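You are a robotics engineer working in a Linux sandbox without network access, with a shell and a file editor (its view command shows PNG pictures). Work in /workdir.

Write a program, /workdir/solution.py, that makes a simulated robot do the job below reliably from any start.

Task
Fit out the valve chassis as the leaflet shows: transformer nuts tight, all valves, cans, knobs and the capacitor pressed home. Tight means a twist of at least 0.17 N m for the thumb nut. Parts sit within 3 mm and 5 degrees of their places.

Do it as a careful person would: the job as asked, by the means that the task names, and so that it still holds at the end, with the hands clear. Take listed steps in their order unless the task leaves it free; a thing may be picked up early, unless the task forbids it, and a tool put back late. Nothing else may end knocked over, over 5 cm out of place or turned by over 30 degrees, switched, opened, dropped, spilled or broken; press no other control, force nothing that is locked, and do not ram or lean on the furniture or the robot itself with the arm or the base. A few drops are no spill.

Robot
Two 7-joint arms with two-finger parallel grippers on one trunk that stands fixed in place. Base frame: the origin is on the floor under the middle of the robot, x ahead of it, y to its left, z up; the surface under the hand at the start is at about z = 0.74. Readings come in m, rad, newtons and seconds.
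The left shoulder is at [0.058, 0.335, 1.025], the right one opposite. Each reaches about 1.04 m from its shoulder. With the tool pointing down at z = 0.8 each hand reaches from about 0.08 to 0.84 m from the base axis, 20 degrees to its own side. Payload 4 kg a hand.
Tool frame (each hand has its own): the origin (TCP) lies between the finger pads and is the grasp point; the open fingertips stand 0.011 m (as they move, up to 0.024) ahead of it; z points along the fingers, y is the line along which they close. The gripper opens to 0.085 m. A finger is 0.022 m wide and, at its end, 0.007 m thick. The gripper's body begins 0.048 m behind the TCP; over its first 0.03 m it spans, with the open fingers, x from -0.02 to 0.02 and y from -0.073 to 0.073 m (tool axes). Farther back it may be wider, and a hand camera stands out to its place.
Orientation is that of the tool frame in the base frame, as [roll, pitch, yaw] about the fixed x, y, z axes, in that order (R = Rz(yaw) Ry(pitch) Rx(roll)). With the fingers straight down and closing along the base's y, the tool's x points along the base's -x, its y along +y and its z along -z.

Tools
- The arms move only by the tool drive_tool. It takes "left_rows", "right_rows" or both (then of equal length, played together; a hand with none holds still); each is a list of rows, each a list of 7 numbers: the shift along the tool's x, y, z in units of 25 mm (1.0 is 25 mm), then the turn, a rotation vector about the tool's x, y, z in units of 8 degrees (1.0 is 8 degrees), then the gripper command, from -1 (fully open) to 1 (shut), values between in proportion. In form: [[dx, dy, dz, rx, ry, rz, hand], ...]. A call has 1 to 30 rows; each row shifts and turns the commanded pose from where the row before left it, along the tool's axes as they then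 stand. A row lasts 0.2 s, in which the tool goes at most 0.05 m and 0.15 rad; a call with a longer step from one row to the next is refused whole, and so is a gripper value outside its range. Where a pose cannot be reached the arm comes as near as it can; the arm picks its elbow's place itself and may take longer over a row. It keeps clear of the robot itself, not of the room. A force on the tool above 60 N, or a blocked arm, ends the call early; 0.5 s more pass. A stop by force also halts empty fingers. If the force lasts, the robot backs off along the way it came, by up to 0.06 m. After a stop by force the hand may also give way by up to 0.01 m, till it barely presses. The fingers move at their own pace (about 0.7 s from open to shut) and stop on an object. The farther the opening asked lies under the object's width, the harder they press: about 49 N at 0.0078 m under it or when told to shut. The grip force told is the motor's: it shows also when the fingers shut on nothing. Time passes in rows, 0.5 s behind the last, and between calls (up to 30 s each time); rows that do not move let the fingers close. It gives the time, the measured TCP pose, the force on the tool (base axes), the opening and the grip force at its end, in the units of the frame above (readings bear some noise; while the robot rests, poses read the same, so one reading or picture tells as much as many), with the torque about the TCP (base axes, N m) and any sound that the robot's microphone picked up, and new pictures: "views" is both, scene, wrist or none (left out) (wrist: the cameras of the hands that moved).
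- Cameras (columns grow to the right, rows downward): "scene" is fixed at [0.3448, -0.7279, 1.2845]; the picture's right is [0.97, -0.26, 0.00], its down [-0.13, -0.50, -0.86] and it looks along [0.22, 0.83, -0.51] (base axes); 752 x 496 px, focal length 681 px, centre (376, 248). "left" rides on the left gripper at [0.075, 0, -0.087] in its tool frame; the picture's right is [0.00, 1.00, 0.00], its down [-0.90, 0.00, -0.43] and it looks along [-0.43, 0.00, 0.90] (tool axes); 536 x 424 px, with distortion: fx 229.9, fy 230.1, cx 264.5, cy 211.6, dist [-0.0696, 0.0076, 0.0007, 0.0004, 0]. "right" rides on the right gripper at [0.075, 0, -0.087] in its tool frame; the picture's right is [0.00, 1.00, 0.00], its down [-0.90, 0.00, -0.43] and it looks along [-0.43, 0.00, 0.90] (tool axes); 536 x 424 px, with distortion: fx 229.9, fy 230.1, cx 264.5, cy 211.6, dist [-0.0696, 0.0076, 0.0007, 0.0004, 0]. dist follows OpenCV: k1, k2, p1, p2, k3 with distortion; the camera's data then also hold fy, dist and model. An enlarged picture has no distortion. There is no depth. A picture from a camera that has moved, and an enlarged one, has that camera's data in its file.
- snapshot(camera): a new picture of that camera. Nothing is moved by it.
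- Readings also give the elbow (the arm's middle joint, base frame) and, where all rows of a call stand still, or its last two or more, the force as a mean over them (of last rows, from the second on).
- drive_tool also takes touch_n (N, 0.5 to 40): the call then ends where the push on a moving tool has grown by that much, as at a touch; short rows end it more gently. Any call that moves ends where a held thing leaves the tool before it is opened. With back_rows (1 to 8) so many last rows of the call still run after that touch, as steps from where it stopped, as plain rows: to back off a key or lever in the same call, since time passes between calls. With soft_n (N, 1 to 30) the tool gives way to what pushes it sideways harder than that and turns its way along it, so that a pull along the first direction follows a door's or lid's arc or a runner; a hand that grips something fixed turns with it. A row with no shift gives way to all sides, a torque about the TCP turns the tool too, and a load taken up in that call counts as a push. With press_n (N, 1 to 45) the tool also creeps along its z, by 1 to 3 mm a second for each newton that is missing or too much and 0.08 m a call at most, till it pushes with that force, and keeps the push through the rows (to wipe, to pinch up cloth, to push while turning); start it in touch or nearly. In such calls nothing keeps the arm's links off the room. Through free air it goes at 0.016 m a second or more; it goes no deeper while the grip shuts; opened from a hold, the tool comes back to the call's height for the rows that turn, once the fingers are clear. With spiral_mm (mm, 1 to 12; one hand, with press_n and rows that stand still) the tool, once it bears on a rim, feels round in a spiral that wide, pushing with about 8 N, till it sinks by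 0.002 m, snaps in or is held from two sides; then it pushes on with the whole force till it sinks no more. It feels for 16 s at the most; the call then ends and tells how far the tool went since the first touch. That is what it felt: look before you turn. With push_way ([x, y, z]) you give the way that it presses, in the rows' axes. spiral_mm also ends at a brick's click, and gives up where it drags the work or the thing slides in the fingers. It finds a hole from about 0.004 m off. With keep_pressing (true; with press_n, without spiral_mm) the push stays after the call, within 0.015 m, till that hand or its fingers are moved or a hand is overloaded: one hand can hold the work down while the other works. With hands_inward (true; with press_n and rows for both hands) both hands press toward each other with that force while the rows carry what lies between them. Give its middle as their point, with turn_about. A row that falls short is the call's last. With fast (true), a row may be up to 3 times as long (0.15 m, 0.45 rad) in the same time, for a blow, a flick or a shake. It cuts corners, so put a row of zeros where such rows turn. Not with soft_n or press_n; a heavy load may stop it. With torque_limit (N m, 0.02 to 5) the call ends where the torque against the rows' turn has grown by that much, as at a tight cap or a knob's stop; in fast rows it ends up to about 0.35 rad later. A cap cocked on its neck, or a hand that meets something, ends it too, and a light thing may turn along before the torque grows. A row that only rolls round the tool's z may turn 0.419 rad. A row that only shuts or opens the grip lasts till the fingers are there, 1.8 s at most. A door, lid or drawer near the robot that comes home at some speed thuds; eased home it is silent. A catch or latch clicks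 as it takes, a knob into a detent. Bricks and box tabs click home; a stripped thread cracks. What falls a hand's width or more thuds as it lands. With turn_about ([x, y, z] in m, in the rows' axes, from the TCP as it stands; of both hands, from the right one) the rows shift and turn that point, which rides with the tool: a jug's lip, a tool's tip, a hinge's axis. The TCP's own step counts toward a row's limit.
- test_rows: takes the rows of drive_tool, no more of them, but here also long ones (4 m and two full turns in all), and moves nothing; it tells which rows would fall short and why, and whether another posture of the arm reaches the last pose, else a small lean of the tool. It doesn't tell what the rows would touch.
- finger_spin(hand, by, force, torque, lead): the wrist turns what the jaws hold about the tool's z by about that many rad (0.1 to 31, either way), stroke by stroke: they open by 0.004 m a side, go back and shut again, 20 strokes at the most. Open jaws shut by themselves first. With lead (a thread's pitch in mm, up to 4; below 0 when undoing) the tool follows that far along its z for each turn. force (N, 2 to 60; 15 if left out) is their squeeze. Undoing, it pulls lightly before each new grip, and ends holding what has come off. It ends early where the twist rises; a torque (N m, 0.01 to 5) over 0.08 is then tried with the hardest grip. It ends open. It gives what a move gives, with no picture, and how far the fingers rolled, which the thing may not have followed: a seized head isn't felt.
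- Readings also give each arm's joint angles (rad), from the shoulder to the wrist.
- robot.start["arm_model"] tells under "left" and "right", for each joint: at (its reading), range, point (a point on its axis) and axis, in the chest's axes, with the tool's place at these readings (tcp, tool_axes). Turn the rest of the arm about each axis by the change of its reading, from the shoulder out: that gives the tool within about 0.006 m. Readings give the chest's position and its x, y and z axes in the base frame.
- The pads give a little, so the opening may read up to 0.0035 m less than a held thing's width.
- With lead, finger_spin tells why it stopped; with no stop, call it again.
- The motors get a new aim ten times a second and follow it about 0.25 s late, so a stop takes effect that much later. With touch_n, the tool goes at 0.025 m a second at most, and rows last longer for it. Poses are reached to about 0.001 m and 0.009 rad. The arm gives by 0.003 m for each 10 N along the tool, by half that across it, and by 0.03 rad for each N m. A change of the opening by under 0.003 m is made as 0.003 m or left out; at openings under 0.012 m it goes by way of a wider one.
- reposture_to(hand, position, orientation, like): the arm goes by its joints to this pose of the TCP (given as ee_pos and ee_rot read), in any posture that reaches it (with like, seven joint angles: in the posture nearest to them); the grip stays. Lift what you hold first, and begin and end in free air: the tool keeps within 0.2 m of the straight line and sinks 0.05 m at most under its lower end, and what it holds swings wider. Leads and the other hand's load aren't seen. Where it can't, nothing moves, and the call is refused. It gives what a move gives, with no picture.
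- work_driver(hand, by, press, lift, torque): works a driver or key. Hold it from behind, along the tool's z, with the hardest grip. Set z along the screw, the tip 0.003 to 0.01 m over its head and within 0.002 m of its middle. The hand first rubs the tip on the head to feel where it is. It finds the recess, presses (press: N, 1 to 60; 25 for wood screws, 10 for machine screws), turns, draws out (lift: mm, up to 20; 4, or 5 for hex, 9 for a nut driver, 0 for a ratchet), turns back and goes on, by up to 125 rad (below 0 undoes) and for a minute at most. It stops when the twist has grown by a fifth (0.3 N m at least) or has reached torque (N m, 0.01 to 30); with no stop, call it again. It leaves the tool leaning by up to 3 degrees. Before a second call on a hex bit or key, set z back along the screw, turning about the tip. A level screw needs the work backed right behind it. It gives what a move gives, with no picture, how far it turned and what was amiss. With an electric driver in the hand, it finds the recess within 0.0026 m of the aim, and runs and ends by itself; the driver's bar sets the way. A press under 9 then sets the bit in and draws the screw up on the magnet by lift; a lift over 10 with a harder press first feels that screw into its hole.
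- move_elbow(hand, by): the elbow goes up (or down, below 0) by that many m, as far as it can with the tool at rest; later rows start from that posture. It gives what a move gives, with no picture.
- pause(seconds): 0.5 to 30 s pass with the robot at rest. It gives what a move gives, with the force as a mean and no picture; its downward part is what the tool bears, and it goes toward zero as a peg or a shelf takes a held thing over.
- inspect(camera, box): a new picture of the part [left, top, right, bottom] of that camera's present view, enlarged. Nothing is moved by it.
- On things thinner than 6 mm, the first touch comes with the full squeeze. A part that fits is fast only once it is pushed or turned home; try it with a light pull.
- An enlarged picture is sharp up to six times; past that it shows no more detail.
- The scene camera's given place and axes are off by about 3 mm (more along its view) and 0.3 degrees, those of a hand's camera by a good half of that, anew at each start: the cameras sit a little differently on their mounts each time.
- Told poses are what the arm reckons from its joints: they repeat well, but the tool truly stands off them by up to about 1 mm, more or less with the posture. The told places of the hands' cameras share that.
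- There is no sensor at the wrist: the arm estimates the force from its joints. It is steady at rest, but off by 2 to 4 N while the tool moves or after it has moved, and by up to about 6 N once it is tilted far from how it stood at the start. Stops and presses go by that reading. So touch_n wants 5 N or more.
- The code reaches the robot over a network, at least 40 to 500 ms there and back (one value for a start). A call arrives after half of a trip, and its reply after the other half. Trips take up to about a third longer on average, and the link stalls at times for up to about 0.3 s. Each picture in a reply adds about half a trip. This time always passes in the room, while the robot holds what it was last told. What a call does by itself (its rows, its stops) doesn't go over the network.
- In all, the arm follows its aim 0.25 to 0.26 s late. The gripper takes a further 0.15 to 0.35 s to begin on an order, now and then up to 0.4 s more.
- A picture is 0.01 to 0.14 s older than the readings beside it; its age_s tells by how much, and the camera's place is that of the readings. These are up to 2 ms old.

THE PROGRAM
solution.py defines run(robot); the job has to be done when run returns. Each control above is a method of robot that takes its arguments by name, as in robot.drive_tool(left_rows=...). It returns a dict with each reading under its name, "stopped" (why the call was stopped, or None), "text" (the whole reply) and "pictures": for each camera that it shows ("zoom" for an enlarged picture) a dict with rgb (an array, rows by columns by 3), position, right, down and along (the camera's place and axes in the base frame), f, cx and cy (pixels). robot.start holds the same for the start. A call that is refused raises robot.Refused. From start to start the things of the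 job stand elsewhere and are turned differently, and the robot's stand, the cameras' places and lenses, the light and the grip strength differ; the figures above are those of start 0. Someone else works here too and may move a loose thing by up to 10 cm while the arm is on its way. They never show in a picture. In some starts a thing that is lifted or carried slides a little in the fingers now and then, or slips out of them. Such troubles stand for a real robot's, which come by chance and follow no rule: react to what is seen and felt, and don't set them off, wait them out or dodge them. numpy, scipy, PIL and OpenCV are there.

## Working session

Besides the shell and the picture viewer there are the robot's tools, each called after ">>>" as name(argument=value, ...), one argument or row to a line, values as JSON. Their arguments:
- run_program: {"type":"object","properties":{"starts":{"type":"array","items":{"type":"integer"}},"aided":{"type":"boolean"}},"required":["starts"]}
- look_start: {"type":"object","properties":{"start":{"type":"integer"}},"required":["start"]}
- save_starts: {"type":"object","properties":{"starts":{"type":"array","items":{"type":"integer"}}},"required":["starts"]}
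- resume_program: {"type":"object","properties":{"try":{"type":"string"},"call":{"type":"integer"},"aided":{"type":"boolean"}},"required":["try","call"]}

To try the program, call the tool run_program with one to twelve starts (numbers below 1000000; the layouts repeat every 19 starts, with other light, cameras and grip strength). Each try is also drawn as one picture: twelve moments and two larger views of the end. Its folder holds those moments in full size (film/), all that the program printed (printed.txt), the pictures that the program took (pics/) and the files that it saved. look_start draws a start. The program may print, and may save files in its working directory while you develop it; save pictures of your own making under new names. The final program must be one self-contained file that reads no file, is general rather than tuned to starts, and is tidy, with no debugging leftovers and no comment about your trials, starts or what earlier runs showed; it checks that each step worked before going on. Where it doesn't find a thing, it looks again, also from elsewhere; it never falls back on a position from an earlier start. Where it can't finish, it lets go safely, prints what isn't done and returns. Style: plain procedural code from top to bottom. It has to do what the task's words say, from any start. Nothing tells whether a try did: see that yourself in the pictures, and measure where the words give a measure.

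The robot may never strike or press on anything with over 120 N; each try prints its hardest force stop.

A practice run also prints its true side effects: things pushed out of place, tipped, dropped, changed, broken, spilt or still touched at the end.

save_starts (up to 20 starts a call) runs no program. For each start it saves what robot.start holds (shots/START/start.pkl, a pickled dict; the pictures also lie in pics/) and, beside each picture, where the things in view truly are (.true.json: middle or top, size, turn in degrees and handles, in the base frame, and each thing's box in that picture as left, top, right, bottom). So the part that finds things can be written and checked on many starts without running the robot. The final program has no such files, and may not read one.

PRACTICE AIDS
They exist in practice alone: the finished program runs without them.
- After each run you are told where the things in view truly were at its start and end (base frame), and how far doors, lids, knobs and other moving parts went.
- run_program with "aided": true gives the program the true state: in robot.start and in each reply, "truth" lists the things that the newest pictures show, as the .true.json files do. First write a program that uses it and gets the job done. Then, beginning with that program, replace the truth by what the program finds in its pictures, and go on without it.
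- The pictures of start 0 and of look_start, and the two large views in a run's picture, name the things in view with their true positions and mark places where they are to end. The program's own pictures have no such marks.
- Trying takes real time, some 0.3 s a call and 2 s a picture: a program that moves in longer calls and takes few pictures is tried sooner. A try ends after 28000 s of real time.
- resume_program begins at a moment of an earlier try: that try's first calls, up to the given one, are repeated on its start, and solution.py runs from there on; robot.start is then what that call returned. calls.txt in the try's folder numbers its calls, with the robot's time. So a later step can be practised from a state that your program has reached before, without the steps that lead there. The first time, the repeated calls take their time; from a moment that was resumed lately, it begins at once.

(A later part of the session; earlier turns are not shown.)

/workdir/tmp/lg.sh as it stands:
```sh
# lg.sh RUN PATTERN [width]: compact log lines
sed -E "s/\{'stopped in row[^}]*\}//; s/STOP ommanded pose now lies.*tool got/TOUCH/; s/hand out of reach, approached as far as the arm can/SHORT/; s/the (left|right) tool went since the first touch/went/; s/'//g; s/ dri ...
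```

```bash
cd /workdir && for s in 19 22 29 36; do echo == $s; bash tmp/lg.sh 014_start$s 'press|lower|home|STEP' 200 | grep -v "lower [0-9]* [A-Z]" | head -34; done
```

```text
== 19
=== STEP 0 small valve call 35 real 187
=== STEP 0 small valve call 90 real 489
=== STEP 0 small valve call 120 real 682
=== STEP 0 small valve call 174 real 954
== 22
=== STEP 0 transformer call 35 real 176
 home [.7033 .091 .8103] chassis [.6508 -.0069 .74] -104.67
46 92.8 seat_transformer>lower 13 {touch_n: 12} L [.7044 .0898 .8563] F[-.2, -.5, -4.9] w.0522 g53.0 TOUCH 
47 99.9 seat_transformer>press 3 {press_n: 10, spiral_mm: 3} L [.7035 .0925 .8113] F[-1.2, 1.4, -4.1] w.0522 g53.6 STOP or is held from two sides; the commanded pose is now the measured one {went: [-.
=== STEP 1 nut call 50 real 324
=== STEP 1 nut call 83 real 461
=== STEP 1 nut call 145 real 824
=== STEP 1 nut call 195 real 1054
 home [.6771 .1009 .8486] chassis [.6489 -.0033 .74] -105.16
214 368.1 screw_on_nut>lower 6 {touch_n: 6} L [.6768 .1003 .8555] F[.3, -.2, -1.7] w.0244 g53.7 TOUCH 
=== STEP 1 nut call 243 real 1252
=== STEP 1 nut call 275 real 1437
== 29
=== STEP 0 small valve call 35 real 186
 home [.442 .0877 .8369] chassis [.4666 .1193 .74] 49.25
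51 118.2 lower 5 {touch_n: 6} L [.4433 .0873 .8429] F[.6, .0, 3.1] w.018 g54.5 TOUCH 
52 135.7 press 3 {press_n: 28, spiral_mm: 4} L [.4467 .086 .842] F[7.8, -5.8, 1.0] w.018 g54.5 {went: [.0033, -.0015, -.0006]}
53 137.4 press 4 {press_n: 36} L [.4437 .0869 .8359] F[-1.9, .5, 36.2] w.018 g54.1 {heard: snap}
=== STEP 1 small valve call 55 real 472
=== STEP 1 small valve call 84 real 606
 home [.4941 .1482 .8369] chassis [.4664 .1193 .74] 49.06
100 231.1 lower 5 {touch_n: 6} L [.4945 .1486 .8437] F[.6, -.1, 3.3] w.018 g54.8 TOUCH 
101 248.6 press 3 {press_n: 28, spiral_mm: 4} L [.5014 .1443 .8394] F[1.2, .0, 1.7] w.018 g54.3 {went: [.0069, -.0041, -.0021]}
102 25.2 press 4 {press_n: 36} L [.5055 .1425 .8372] F[.1, -.8, 3.6] w.0183 g55.2 
=== STEP 2 screening can call 104 real 888
=== STEP 2 screening can call 133 real 1008
 home [.4416 .0868 .842] chassis [.4663 .1183 .74] 49.04
149 352.6 lower 15 {touch_n: 6} R [.442 .0867 .8442] F[.4, .2, 1.6] w.0252 g55.2 TOUCH 
150 37.2 press 3 {press_n: 28, spiral_mm: 4} R [.4424 .0863 .844] F[1.0, .9, 6.8] w.0252 g54.6 {went: [.0003, -.0006, -.0001]}
151 372.0 press 4 {press_n: 36} R [.442 .0871 .8427] F[-6.4, -6.3, 34.6] w.0252 g54.9 {heard: snap}
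=== STEP 3 screening can call 153 real 1249
 home [.494 .1475 .842] chassis [.4663 .1185 .74] 49.09
169 412.9 lower 15 {touch_n: 6} R [.4946 .1477 .8442] F[1.8, .7, 1.5] w.0252 g54.4 TOUCH 
170 43.4 press 3 {press_n: 28, spiral_mm: 4} R [.496 .1487 .8439] F[-.2, -.2, 7.9] w.0252 g54.7 {went: [.0012, .0006, -.0002]}
171 432.1 press 4 {press_n: 36} R [.4955 .1489 .8428] F[-9.3, -7.3, 34.4] w.0252 g54.6 {heard: snap}
=== STEP 4 coil can call 173 real 1557
 home [.4676 .1168 .8415] chassis [.4661 .1181 .74] 48.98
190 474.7 lower 5 {touch_n: 6} R [.4682 .1166 .8493] F[.4, .0, 1.8] w.0261 g54.8 TOUCH 
191 483.4 press 3 {press_n: 28, spiral_mm: 4} R [.4705 .1199 .8422] F[-2.6, -.2, .8] w.0261 g54.6 STOP or is held from two sides; the commanded pose is now the measured one {went: [.0023, .0033, -.007
== 36
=== STEP 0 small valve call 35 real 189
 home [.5735 .1514 .8399] chassis [.5335 .1505 .74] 178.48
51 115.8 lower 5 {touch_n: 6} L [.5736 .1515 .8441] F[-1.2, .7, 2.0] w.0179 g64.4 TOUCH 
52 133.3 press 3 {press_n: 28, spiral_mm: 4} L [.5729 .1501 .8427] F[1.0, 12.8, 6.0] w.0179 g64.6 {went: [-.0006, -.0015, -.0006]}
53 135.0 press 4 {press_n: 36} L [.5732 .1502 .8369] F[-5.6, 16.4, 32.8] w.0179 g64.7 {heard: snap}
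=== STEP 1 small valve call 55 real 473
 home [.4928 .154 .8369] chassis [.5327 .151 .74] 178.64
72 177.9 lower 5 {touch_n: 6} L [.493 .1536 .8426] F[-.7, .5, 2.2] w.0189 g65.1 TOUCH 
73 195.4 press 3 {press_n: 28, spiral_mm: 4} L [.4954 .1516 .8412] F[-1.3, 13.2, 6.3] w.0182 g64.5 {went: [.0025, -.002, -.0011]}
74 197.0 press 4 {press_n: 36} L [.5007 .1497 .8371] F[-.5, 15.0, 32.0] w.0182 g64.5 
=== STEP 2 small valve call 76 real 740
=== STEP 2 small valve call 105 real 865
=== STEP 2 small valve call 132 real 1016
=== STEP 2 small valve call 159 real 1134
=== STEP 2 small valve call 186 real 1278
=== STEP 2 small valve call 213 real 1456
 home [.4127 .156 .8369] chassis [.5326 .1512 .74] 178.69
239 535.7 lower 5 {touch_n: 6} L [.4134 .1555 .8426] F[1.7, 2.5, .7] w.0179 g64.4 TOUCH 
240 553.2 press 3 {press_n: 28, spiral_mm: 4} L [.4058 .1589 .8384] F[3.4, .0, 7.0] w.0179 g64.6 {went: [-.0074, .0033, -.0028]}
241 554.9 press 4 {press_n: 36} L [.4055 .1592 .8376] F[-2.9, 3.4, 36.3] w.0179 g65.1 
=== STEP 3 large valve call 243 real 1822
=== STEP 3 large valve call 310 real 2118
=== STEP 3 large valve call 339 real 2276
=== STEP 3 large valve call 368 real 2454
=== STEP 3 large valve call 397 real 2589
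=== STEP 3 large valve call 426 real 2711
```

```bash
cd /workdir && for s in 40 59 97; do echo == $s; grep -n -i "press\|snap" runs/012_start$s/printed.txt | cut -c1-220 | head -24; done
```

```text
== 40
18:still left t 61.9 real 160 p [0.6416 0.1379 0.8724] F [-6.8, 4.4, 32.5] w 0.0288 53.0  {'left_mean force': [-4.0, 3.09, 22.82], 'heard': 'snap'}
43:still right t 112.0 real 310 p [0.5885 0.0199 0.8389] F [-8.2, -6.4, 23.9] w 0.0256 53.0  {'right_mean force': [-7.9, -6.0, 26.42], 'heard': 'snap'}
== 59
17:still left t 48.4 real 115 p [0.5891 0.0604 0.8358] F [0.1, 0.2, 1.0] w 0.0184 56.0 stopped in row 3 (left hand): it sank and bears again, or is held from two sides; the commanded pose is now the measured one {'left_m
== 97
17:still left t 44.0 real 103 p [0.5875 0.0597 0.8386] F [-6.1, 1.7, 13.5] w 0.0181 63.4  {'left_mean force': [-5.05, 0.88, 10.38], 'heard': 'snap'}
```

```bash
cd /workdir && sed -n '12,22p;36,48p' runs/012_start40/printed.txt | cut -c1-200; echo; sed -n '12,30p' runs/012_start97/printed.txt | cut -c1-200; cat exp/e5.py | head -60 | cut -c1-200
```

```text
park right t 35.1 real 80 p [ 0.42   -0.4001  1.0011] err [ 0.  -0.1  1.1] [ 1.6 -3.  -2. ] F [0.8, -0.4, 0.7] w 0.0512 0.0  {}
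go left t 40.5 real 94 p [0.6416 0.1394 0.9541] err [-0.4  1.4 -0.9] [0.6 2.  5. ] F [0.1, -0.4, -0.7] w 0.0288 52.6  {}
gl left t 41.6 real 98 p [0.6415 0.1385 0.8872] err [-0.5  0.5  0.2] [-1.6 -2.   3. ] F [-0.1, 0.7, -0.5] w 0.0288 53.2  {}
large tip zero at 0.825
gl left t 43.2 real 102 p [0.6413 0.1378 0.879 ] err [-0.7 -0.2 28. ] [-1.6  2.   4. ] F [-0.3, 1.3, 1.1] w 0.0288 52.3  row 5 (left hand): the force on the tool changed by as much as was asked; the c
still left t 60.3 real 155 p [0.6398 0.1368 0.8772] F [-0.4, 0.4, 6.8] w 0.0288 52.9  {'left_mean force': [-0.53, 1.45, 7.37], 'the left tool went since the first touch': [-0.0015, -0.001, -0.0019]}
still left t 61.9 real 160 p [0.6416 0.1379 0.8724] F [-6.8, 4.4, 32.5] w 0.0288 53.0  {'left_mean force': [-4.0, 3.09, 22.82], 'heard': 'snap'}
grip left t 64.0 real 166 p [0.6416 0.1379 0.8723] F [0.4, 0.6, -0.4] w 0.0407 0.1  {'left_mean force': [0.36, 0.55, -0.17]}
gl left t 65.0 real 168 p [0.64   0.1371 0.8952] err [ -1.6  -0.8 -22.2] [ 7.2 17.   0. ] F [-0.2, 0.9, -0.6] w 0.0403 0.0  {}
grip left t 66.3 real 171 p [0.6412 0.1373 0.8996] F [0.1, 1.5, 5.3] w 0.0 43.1  {'left_mean force': [-0.22, 1.33, 2.97]}
gl left t 67.1 real 174 p [0.6423 0.1374 0.8999] err [ 0.3 -0.6 -5.1] [ 1.6 -2.   3. ] F [-3.2, 2.0, 22.4] w 0.0 43.2  {}
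gl left t 94.9 real 256 p [0.4198 0.156  0.9767] err [-0.2 -0.6  0.1] [-1.6  1.1 -0.9] F [-1.2, 0.0, 0.1] w 0.046 0.0  {}
park left t 98.0 real 265 p [0.4211 0.4005 1.0004] err [1.1 0.5 0.4] [ 0.6 -0.  -2. ] F [-0.3, -0.9, -0.8] w 0.046 0.1  {}
go right t 106.6 real 292 p [0.5892 0.02   0.9247] err [ 1.2 -0.   1.7] [ 4.  -0.6 -3.8] F [-1.3, 1.5, 0.7] w 0.0256 53.0  {}
gl right t 107.7 real 297 p [0.5894 0.0188 0.8572] err [ 1.4 -1.2  2.2] [ 4.  -1.6 -5.8] F [0.3, -0.7, 0.7] w 0.0256 52.8  {}
coil tip zero at 0.793
gl right t 109.2 real 301 p [0.5889 0.0193 0.8473] err [ 0.9 -0.7 28.3] [ 4.  -0.6 -5.8] F [-0.3, 0.5, 0.8] w 0.0256 53.1 row 5 (right hand): the force on the tool changed by as much as was asked; the
still right t 110.4 real 305 p [0.5888 0.0193 0.8472] F [-6.0, -4.3, 21.6] w 0.0256 52.6  {'right_mean force': [-4.29, -2.79, 14.71]}
still right t 112.0 real 310 p [0.5885 0.0199 0.8389] F [-8.2, -6.4, 23.9] w 0.0256 53.0  {'right_mean force': [-7.9, -6.0, 26.42], 'heard': 'snap'}
grip right t 113.7 real 316 p [0.589  0.0191 0.839 ] F [-0.8, -0.6, 0.9] w 0.038 0.1  {'right_mean force': [-0.94, -0.72, 1.45]}
gl right t 114.6 real 317 p [0.5895 0.0196 0.8681] err [  1.   -0.3 -15.8] [ 2. -0.  0.] F [0.0, -1.1, -0.6] w 0.038 0.1  {}
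grip right t 116.0 real 320 p [0.5895 0.0197 0.8681] F [-0.1, -1.1, -0.2] w 0.0 41.1  {'right_mean force': [0.06, -0.86, -0.11]}
gl right t 116.8 real 322 p [0.5894 0.0201 0.8675] err [ 1.4  0.1 -4.5] [ 7.  -6.6 -3.8] F [-1.9, -2.9, 13.9] w 0.0 42.9  {}
gl right t 118.0 real 326 p [0.5891 0.0198 0.8679] err [ 1.1 -0.2  3.9] [ 7.  -6.6 -3.8] F [-0.8, -0.9, 1.4] w 0.0 40.6 row 3 (right hand): the force on the tool changed by as much as was asked; the c

park right t 35.0 real 78 p [ 0.4202 -0.4003  0.9995] err [ 0.2 -0.3 -0.5] [ 0.4  3.  -0. ] F [-0.4, 0.2, -1.2] w 0.0389 0.1  {}
go left t 40.5 real 92 p [0.589  0.061  0.9193] err [1.  1.  0.3] [-3.6  4.  -2. ] F [-0.6, 0.2, -1.3] w 0.0181 63.6  {}
gl left t 41.5 real 96 p [0.5888 0.0605 0.8512] err [0.8 0.5 0.2] [-3.6  2.   0. ] F [-1.4, -0.3, 0.0] w 0.0181 63.4  {}
small tip zero at 0.789
gl left t 42.8 real 99 p [0.5873 0.0596 0.8465] err [-0.7 -0.4 31.5] [-3.6  3.   0. ] F [-1.0, -0.3, 0.1] w 0.0181 63.3  row 3 (left hand): the force on the tool changed by as much as was asked; the c
still left t 44.0 real 103 p [0.5875 0.0597 0.8386] F [-6.1, 1.7, 13.5] w 0.0181 63.4  {'left_mean force': [-5.05, 0.88, 10.38], 'heard': 'snap'}
still left t 45.5 real 108 p [0.5874 0.0597 0.8386] F [-13.5, 5.5, 33.3] w 0.0181 64.1  {'left_mean force': [-11.7, 4.64, 29.01]}
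grip left t 47.6 real 114 p [0.5875 0.0597 0.8386] F [-0.2, -0.2, 0.5] w 0.0304 0.0  {'left_mean force': [-0.38, -0.25, 0.55]}
gl left t 48.6 real 116 p [0.588  0.0606 0.862 ] err [  0.6   0.9 -21.6] [ 2.  4. -0.] F [-0.9, 0.0, -0.7] w 0.0304 0.1  {}
grip left t 49.8 real 118 p [0.588  0.0605 0.8626] F [-0.8, 0.1, -0.7] w 0.0 51.1  {'left_mean force': [-0.85, 0.05, -0.7]}
gl left t 50.5 real 120 p [0.5913 0.0585 0.8619] err [ 3.3 -1.5 -5.1] [ -3.6 -12.   -0. ] F [-3.9, 1.1, 20.9] w 0.0 54.0  {}
gl left t 51.9 real 125 p [0.5921 0.0577 0.863 ] err [ 4.1 -2.3  4. ] [ -5.6 -16.   -0. ] F [-1.8, -0.1, 2.4] w 0.0 51.5  row 4 (left hand): the force on the tool changed by as much as was asked; the 
still left t 54.1 real 133 p [0.6003 0.0514 0.8621] F [-2.5, 0.1, 44.1] w 0.0 53.3  {'left_mean force': [-3.49, 1.27, 30.81]}
gl left t 55.0 real 135 p [0.5941 0.0565 0.8732] err [ -6.2   5.1 -33.9] [17.  31.   0.5] F [-1.1, -0.4, -0.9] w 0.0 51.5  {}
park left t 57.6 real 140 p [0.4167 0.4036 0.9782] err [ -3.3   3.6 -21.8] [17.6 33.   0.7] F [1.5, -0.7, -1.0] w 0.0 51.7  {}
go right t 61.9 real 148 p [ 0.3857 -0.349   0.8452] err [-0.9 -0.2 -0.3] [ 1.6  4.4 -7. ] F [-0.1, -0.1, -0.5] w 0.0389 0.0  {}
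gl right t 62.9 real 150 p [ 0.3866 -0.3488  0.7654] err [ 0.  -0.  -0.1] [ 1.6  4.4 -3. ] F [-0.1, -0.9, -0.2] w 0.0389 0.0  {}
grip right t 64.3 real 154 p [ 0.3863 -0.3488  0.7655] F [-0.5, -0.9, -0.1] w 0.0244 63.7  {'right_mean force': [-0.36, -0.9, -0.15]}
gl right t 65.4 real 157 p [ 0.3862 -0.3494  0.8857] err [-0.4 -0.6  0.2] [ 3.4  5.4 -3. ] F [0.0, 0.4, -0.7] w 0.0244 63.3  {}
C=np.array([.59,.1,.74]);Rc=yawed(np.radians(-90))
ch=lambda *p:C+Rc@np.array(p)
def park(job,h): go(job,h,[.42,.4*SIDE[h],1.0],tool_axes(heading(0),-UP),tag='park')
def held(job,h): return job.now[h+'_width']>.01 and job.now[h+'_grip_force']>20
def transfer(job,g,c,top,L,r,sg,name):
    k=OTHER[g];a=heading(np.radians(top));c=np.array(c)
    R=tool_axes(-a,-UP);gp=c+a*(sg-L/2);gp[2]=.74+.0255
    go(job,g,gp+[0,0,.08],R,2*r+.014);gl(job,g,gp,R);grip(job,g,0);gl(job,g,gp+[0,0,.12],R)
    s=SIDE[k];H=np.array([.42,-.1*s,.92]);A=unit([0,s,1]);Z=unit([0,s,-1])
    if held(job,g): go(job,g,H-Z*(.0255-r),tool_axes(-A,Z))
    if not held(job,g): print('LOST');job.opening[g]=.04;park(job,g);return None
    save(job.robot.inspect(camera=g,box=[180,170,350,305]),name+'_giver')
    Rv=tool_axes(np.array([-1.,0,0]),-A)
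    sr=max(sg+.015,L-.028)
    go(job,k,H+A*(L-sg+.05),Rv,2*r+.014);save(job.robot.inspect(camera=k,box=[180,120,350,255]),name+'_taker');gl(job,k,H+A*(sr-sg+.024),Rv);grip(job,k,0);grip(job,g,2*r+.02)
    gl(job,g,H-Z*.08);park(job,g)
    return sr+.024
def insert(job,h,xy,off,yaw,name,z0=.056,press=25,top=None,**kw):
    if off is None: return
    R=tool_axes(heading(yaw),-UP)
    go(job,h,ch(*xy,.13+off),R)
    if not held(job,h): print('LOST');job.opening[h]=.04;park(job,h);return
    save(job.robot.inspect(camera=h,box=[180,150,350,285]),name+'_held')
    gl(job,h,ch(*xy,z0+.006+off),R);print(name,'tip zero at',off+.74)
    gl(job,h,ch(*xy,z0-.03+off),R,touch_n=6,step=.004)
    still(job,h,press_n=press,**kw)
    still(job,h,n=5,press_n=press+8)
    save(job.robot.inspect(camera=h,box=[180,150,350,285]),name+'_in')
    grip(job,h,job.now[h+'_width']+.012);gl(job,h,job.aim[h][0]+UP*.045)
    if top:
        grip(job,h,0);gl(job,h,ch(*xy,top+.0245+.004),R);gl(job,h,ch(*xy,top+.0245-.004),R,touch_n=6,step=.002);still(job,h,n=8,press_n=45);gl(job,h,job.aim[h][0]+UP*.045)
    park(job,h)
def flat(job,h,n,xy,name,z):
    R=tool_axes(heading(0),-UP)
    go(job,h,[*n,.85],R,.04);gl(job,h,[*n,.74+.0245+.004],R);grip(job,h,0);gl(job,h,[*n,.9],R)
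    if held(job,h): go(job,h,ch(*xy,.16),R)
    if not held(job,h): print('LOST');return False
    gl(job,h,ch(*xy,z+.0285+.004),R);gl(job,h,ch(*xy,z-.02+.0285),R,touch_n=6,step=.002);return True
def run(robot):
    job=mkjob(robot);h='left';k=int(os.getcwd().split('start')[-1])//19%4
    park(job,'right')
    if k==0:
        R=tool_axes(heading(np.radians(-4)),-UP)
        go(job,h,[.681,.383,.86],R,.075);gl(job,h,[.681,.383,.770],R);grip(job,h,0);gl(job,h,[.681,.383,.88],R)
        R=tool_axes(heading(0),-UP)
        go(job,h,ch(-.108,.026,.135),R);gl(job,h,ch(-.108,.026,.030+.040),R,touch_n=12,step=.004);grip(job,h,.07);gl(job,h,ch(-.108,.026,.2),R)
        if flat(job,h,[.4238,.2972],(-.108,0),'nut',.091):
            def roll(by,dz,**kw):
                n=int(np.ceil(abs(by)/.41));p,R=job.aim[h]
                drive(job,{h:[(p,R@yawed(by*(i+1)/n)) for i in range(n)]},**kw);rep(job,h,'roll');print(job.now[h+'_joint angles'],job.now[h+'_wrist_torque'])
            grip(job,h,.034);roll(-2.2,0)
            for i in range(4):
                grip(job,h,.0225);roll(5,0,press_n=4,torque_limit=.15);grip(job,h,.034);roll(-5,0)
            save(robot.inspect(camera=h,box=[200,200,330,303]),'nut_mid')
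            for i in range(3):
                job.now=robot.finger_spin(hand=h,by=20,force=15,torque=.25,lead=.8);rep(job,h,'spin');print(job.now['stopped'])
                if job.now['stopped']: break
            job.aim[h]=pose_of(job,h);job.opening[h]=.04;save(robot.inspect(camera=h,box=[200,200,330,303]),'nut_end')
            gl(job,h,ch(-.108,0,.2),None)
    if k==1:
```

```bash
cd /workdir && cat tmp/ed.py && cat tmp/mock.py | cut -c1-260 && cat tmp/mockrun.sh tmp/mockall.sh && python3 -c "import scipy;print(scipy.__version__)"
```

```text
import re,glob
def sub(old,new,count=1):
    hits=[f for f in sorted(glob.glob('/workdir/src/*.py')) if old in open(f).read()]
    assert len(hits)==1,(old,hits)
    s=open(hits[0]).read();assert count==0 or s.count(old)==count,(old,s.count(old));open(hits[0],'w').write(s.replace(old,new))
def fn(name,new):
    """replace a top-level function by new text (may hold several functions, or be empty)"""
    hits=[f for f in sorted(glob.glob('/workdir/src/*.py')) if re.search(rf'^def {name}\(',open(f).read(),re.M)]
    assert len(hits)==1,(name,hits)
    s=open(hits[0]).read();m=re.search(rf'^def {name}\(.*?(?=\n\n\n|\n\Z|\Z)',s,re.M|re.S)
    s=s[:m.start()]+new.strip('\n')+s[m.end():] if new.strip() else s[:m.start()].rstrip('\n')+s[m.end():]
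    open(hits[0],'w').write(s)
import sys,copy,traceback
exec(open('/workdir/tmp/dev.py').read())
from scipy.spatial import cKDTree
class Mock:
    class Refused(Exception): pass
    def __init__(s,i):
        s.w=load(f'/workdir/data/world{i}.pkl');s.items=s.w.loose;s.t=0;s.cpu=time.process_time();s.cput=0;s.calls=0;s.warn=[];s.done=[]
        TI=load('/workdir/tmp/truthitems.pkl')[i]
        extra=[p for p in s.items if p.kind=='nut']+[max((p for p in s.items if p.kind=='knob'),key=lambda p:min(np.linalg.norm(p.centre-q.centre) for q in TI if q.kind=='knob'))]
        s.items=[thing(q.kind,q.centre,q.axes) for q in TI[1:]]+extra
        for p in s.items:
            if is_lying(p): p.axes=tool_axes(UP,p.axes[:,2]*[1,1,0]);p.centre[2]=TABLE+SHAPES[p.kind].radius
            else: p.axes=tool_axes(p.axes[:,0],UP*np.sign(p.axes[2,2]))
        R=tool_axes(heading(np.pi),-UP)
        R=Rotation.from_euler('xyz',[-3.141,0,-3.14]).as_matrix()
        s.pose={'left':(np.array([.469,.274,1.043]),R),'right':(np.array([.43,-.16,1.075]),R)}
        s.width=dict.fromkeys(HANDS,.085);s.held=dict.fromkeys(HANDS);s.start=s.reply()
    def reply(s,stopped=None,**k):
        r=dict(time_s=s.t,stopped=stopped,text='',**k)
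        for h in HANDS:
            r[h+'_ee_pos']=s.pose[h][0].tolist();r[h+'_ee_rot']=Rotation.from_matrix(s.pose[h][1]).as_euler('xyz').tolist();r[h+'_width']=s.width[h]
            r[h+'_joint angles']=[0]*6+[SIDE[h]*posture(h,s.pose[h])[2]];r[h+'_elbow']=[0,0,1.4];r[h+'_force']=[0,0,0];r[h+'_grip_force']=0
        s.cpu=time.process_time();return r
    def enter(s):
        d=time.process_time()-s.cpu;s.cput+=d;s.t+=d+.3;s.calls+=1
    def say(s,m):
        fn=[f.name for f in traceback.extract_stack() if 'src/' in f.filename and f.name not in('run','drive','glide','send','fit_part')]
        s.warn.append(f"[{len(s.done)}] {'>'.join(fn)}: {m}")
    def solids(s,skip=()):
        return [(np.array([0.6,s.w.wall+.5,1.]),np.eye(3),np.array([1,.5,1.]))]+[x for it in [s.w.chassis]+s.w.furniture+s.items if not any(it is k for k in skip) for x in solids_of(it)]
    def drive_tool(s,left_rows=None,right_rows=None,views=None,touch_n=None,press_n=None,**k):
        s.enter();rows={h:r for h,r in zip(HANDS,(left_rows,right_rows)) if r};n=len(next(iter(rows.values())));assert n<=30
        stopped=None;heard='';worst={}
        def note(k,v,lim):
            if v<lim: worst[k]=min(worst.get(k,9),round(v,4))
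        for i in range(n):
            s.t+=.2
            for h,R in rows.items():
                r=np.array(R[i]);d=r[:3]*.025;a=r[3:6]*np.radians(8)
                if np.linalg.norm(d)>.05 or np.linalg.norm(a)>.15: raise s.Refused(f'long step {np.linalg.norm(d)} {np.linalg.norm(a)}')
                p,Q=s.pose[h];old=posture(h,s.pose[h]);s.pose[h]=(p+Q@d,Q@turn(a));st,be,ro=posture(h,s.pose[h])
                note(h+' stretch',.735-st,0);note(h+' near',st-.25,0);note(h+' roll',3.0-abs(ro),0);note(h+' bend',2.05-be,0);note(h+' rolljump',1-abs(ro-old[2]),0)
                w=(1-r[6])/2*.085;it=s.held[h]
                if it and w>it[2]-.001:
                    s.held[h]=None
                    if s.held[OTHER[h]] is None and getattr(it[0],'home',0): s.done.append(it[0])
                if not s.held[h]:
                    if w<s.width[h]-.003 and w<.005:
                        tip=s.pose[h][0]+s.pose[h][1][:,2]*.018
                        c=min(s.items,key=lambda q:clearance(tip[None],solids_of(q)))
                        if clearance(tip[None],solids_of(c))<.006:
                            y=s.pose[h][1][:,1]@c.axes;M=SHAPES[c.kind]
                            w=(.052 if abs(y[0])>.7 else .072) if c.kind=='transformer' else M.length if abs(y[2])>.7 else 2*M.radius
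                            s.held[h]=(c,thing(c.kind,(c.centre-s.pose[h][0])@s.pose[h][1],s.pose[h][1].T@c.axes),w);w-=.001
                    s.width[h]=w
                it=s.held[h]
                if it:
                    c=carried(it[1],s.pose[h]);M=SHAPES[c.kind]
                    if touch_n or press_n:
                        loc=(c.centre-s.w.chassis.centre)@s.w.chassis.axes*1000
                        pl=[p for k_,p in STEPS if k_==c.kind and np.hypot(*(loc[:2]-p[:2]))<3]
                        if pl and c.axes[2,2]>.99:
                            z=TABLE+pl[0][2]/1000+(0 if press_n else {'transformer':0,'nut':.006}.get(c.kind,.005))
                            if c.centre[2]<z or press_n: s.pose[h]=shifted(s.pose[h],UP*(z-c.centre[2]));stopped='touch';heard='snap'*bool(press_n);it[0].home=1
                    c=carried(it[1],s.pose[h]);it[0].centre,it[0].axes=c.centre,c.axes
            pts={}
            for h in HANDS:
                near=[x[0] for x in s.held.values() if x];pts[h]=hand_points(s.pose[h],s.width[h])
                if h in rows:
                    tight=touch_n or press_n or n<5
                    so=[x for x in s.solids(near) if np.linalg.norm(x[0]-s.pose[h][0])<.3 or len(x[2])==3]
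                    note(h+' hand',min(clearance(pts[h],so),pts[h][:,2].min()-TABLE),-.0012 if tight else 0.001)
                    if s.held[h] and not tight: note(h+' load',clearance(hand_points(s.pose[h],s.width[h],s.held[h][1])[len(pts[h]):],so),.004)
            if np.linalg.norm(s.pose['left'][0]-s.pose['right'][0])<.5: note('hands',cKDTree(pts['left']).query(pts['right'])[0].min(),.003 if n<5 or touch_n else .012)
            if stopped: break
        s.t+=.5+.8*(n==1)
        if worst: s.say(worst)
        return s.reply(stopped,**({'heard':heard} if heard else {}))
    def finger_spin(s,hand,**k):
        s.enter();c=s.held[hand][0];s.held[hand]=None;c.centre=c.centre-.006*UP;s.pose[hand]=shifted(s.pose[hand],-.006*UP);s.width[hand]+=.008;s.done.append(c)
        return s.reply('the twist at the wrist rose to the torque asked for')
    def move_elbow(s,**k): s.enter();return s.reply()
    def inspect(s,camera,box):
        s.enter();p,Q=s.pose[camera];z=536/(box[2]-box[0]);A=Rotation.from_matrix(Q@CAMERA_AXES).as_matrix()
        v=SimpleNamespace(position=p+Q@CAMERA_AT,axes=A,focal=230*z,centre=(np.array([264.5,211.6])-box[:2])*z,image=np.empty((424,536)))
        its=[it for it in [s.w.chassis]+s.w.furniture+s.items if ((it.centre+SHAPES[it.kind].points.reshape(-1,3)@it.axes.T-v.position)@A[:,2]).min()>.02]
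        F=render(v,its);rgb=unfeat(F);pl=back_project(v,np.dstack(np.meshgrid(np.arange(536),np.arange(424))),TABLE);rgb[(pl[...,1]>s.w.wall)&(F[...,3]<.5)]=(120,140,180)
        s.reply();return dict(text='',stopped=None,pictures={'zoom':dict(rgb=rgb,position=v.position,right=A[:,0],down=A[:,1],along=A[:,2],f=v.focal,cx=v.centre[0]+.5,cy=v.centre[1]+.5)})
FAST='-p' not in sys.argv
if FAST:
    def survey(job):
        for h in HANDS: job.hold[h],job.opening[h]=None,.06
        m=job.robot;job.chassis=copy.deepcopy(m.w.chassis);job.furniture=m.w.furniture;job.wall=m.w.wall
        if '-s' in sys.argv: sweep(job);calibration_views(job)
        job.loose=[thing(p.kind,p.centre,p.axes) for p in m.items if not any(p is d for d in m.done)]
    def look_closely(job,hand,part): pass
    def fit_chassis(*a,**k): return 20
    def look(*a): pass
_pick=pick
def pick(job,plan,place):
    p=_pick(job,plan,place);job.robot.log.append(f"{p.part.kind[:3]}{p.hand[0].upper()}{'h' if p.receiving else ''}{'A' if p.aside else ''}{p.cost:.0f}");return p
for i in [int(a) for a in sys.argv[1:] if a[0]!='-']:
    m=Mock(i);m.log=[]
    try: run(m)
    except Exception: traceback.print_exc(limit=-3)
    print(i,'done',len(m.done),'t',round(m.t),'cpu',round(m.cput),'calls',m.calls,' '.join(m.log));[print('   ',w) for w in m.warn[:8]];sys.stdout.flush()
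# run the built solution.py (with harness) on the mock, full perception
mkdir -p /tmp/mk_start$1; cd /tmp/mk_start$1; rm -f *; OMP_NUM_THREADS=1 python3 - <<PY
import sys,runpy;sys.argv=['x','-p']
exec(open('/workdir/tmp/mock.py').read())
m=Mock($1%19);runpy.run_path('/workdir/solution.py')['run'](m);print($1,'done',len(m.done),'t',round(m.t),'cpu',round(m.cput))
PY
grep -E "TROUBLE|END" log.txt | head
export OMP_NUM_THREADS=1; cd /workdir; (python3 tmp/mock.py $1 0 1 2 3 4 5 6 7 8 9 > tmp/a.txt 2>&1 & python3 tmp/mock.py $1 10 11 12 13 14 15 16 17 18 > tmp/b.txt 2>&1; wait); cat tmp/a.txt tmp/b.txt | grep -v "^Not done" | uniq | sed -E 's/ [a-z]{3}[LR]h?[0-5]\b//g' | cut -c1-200
1.16.1
```

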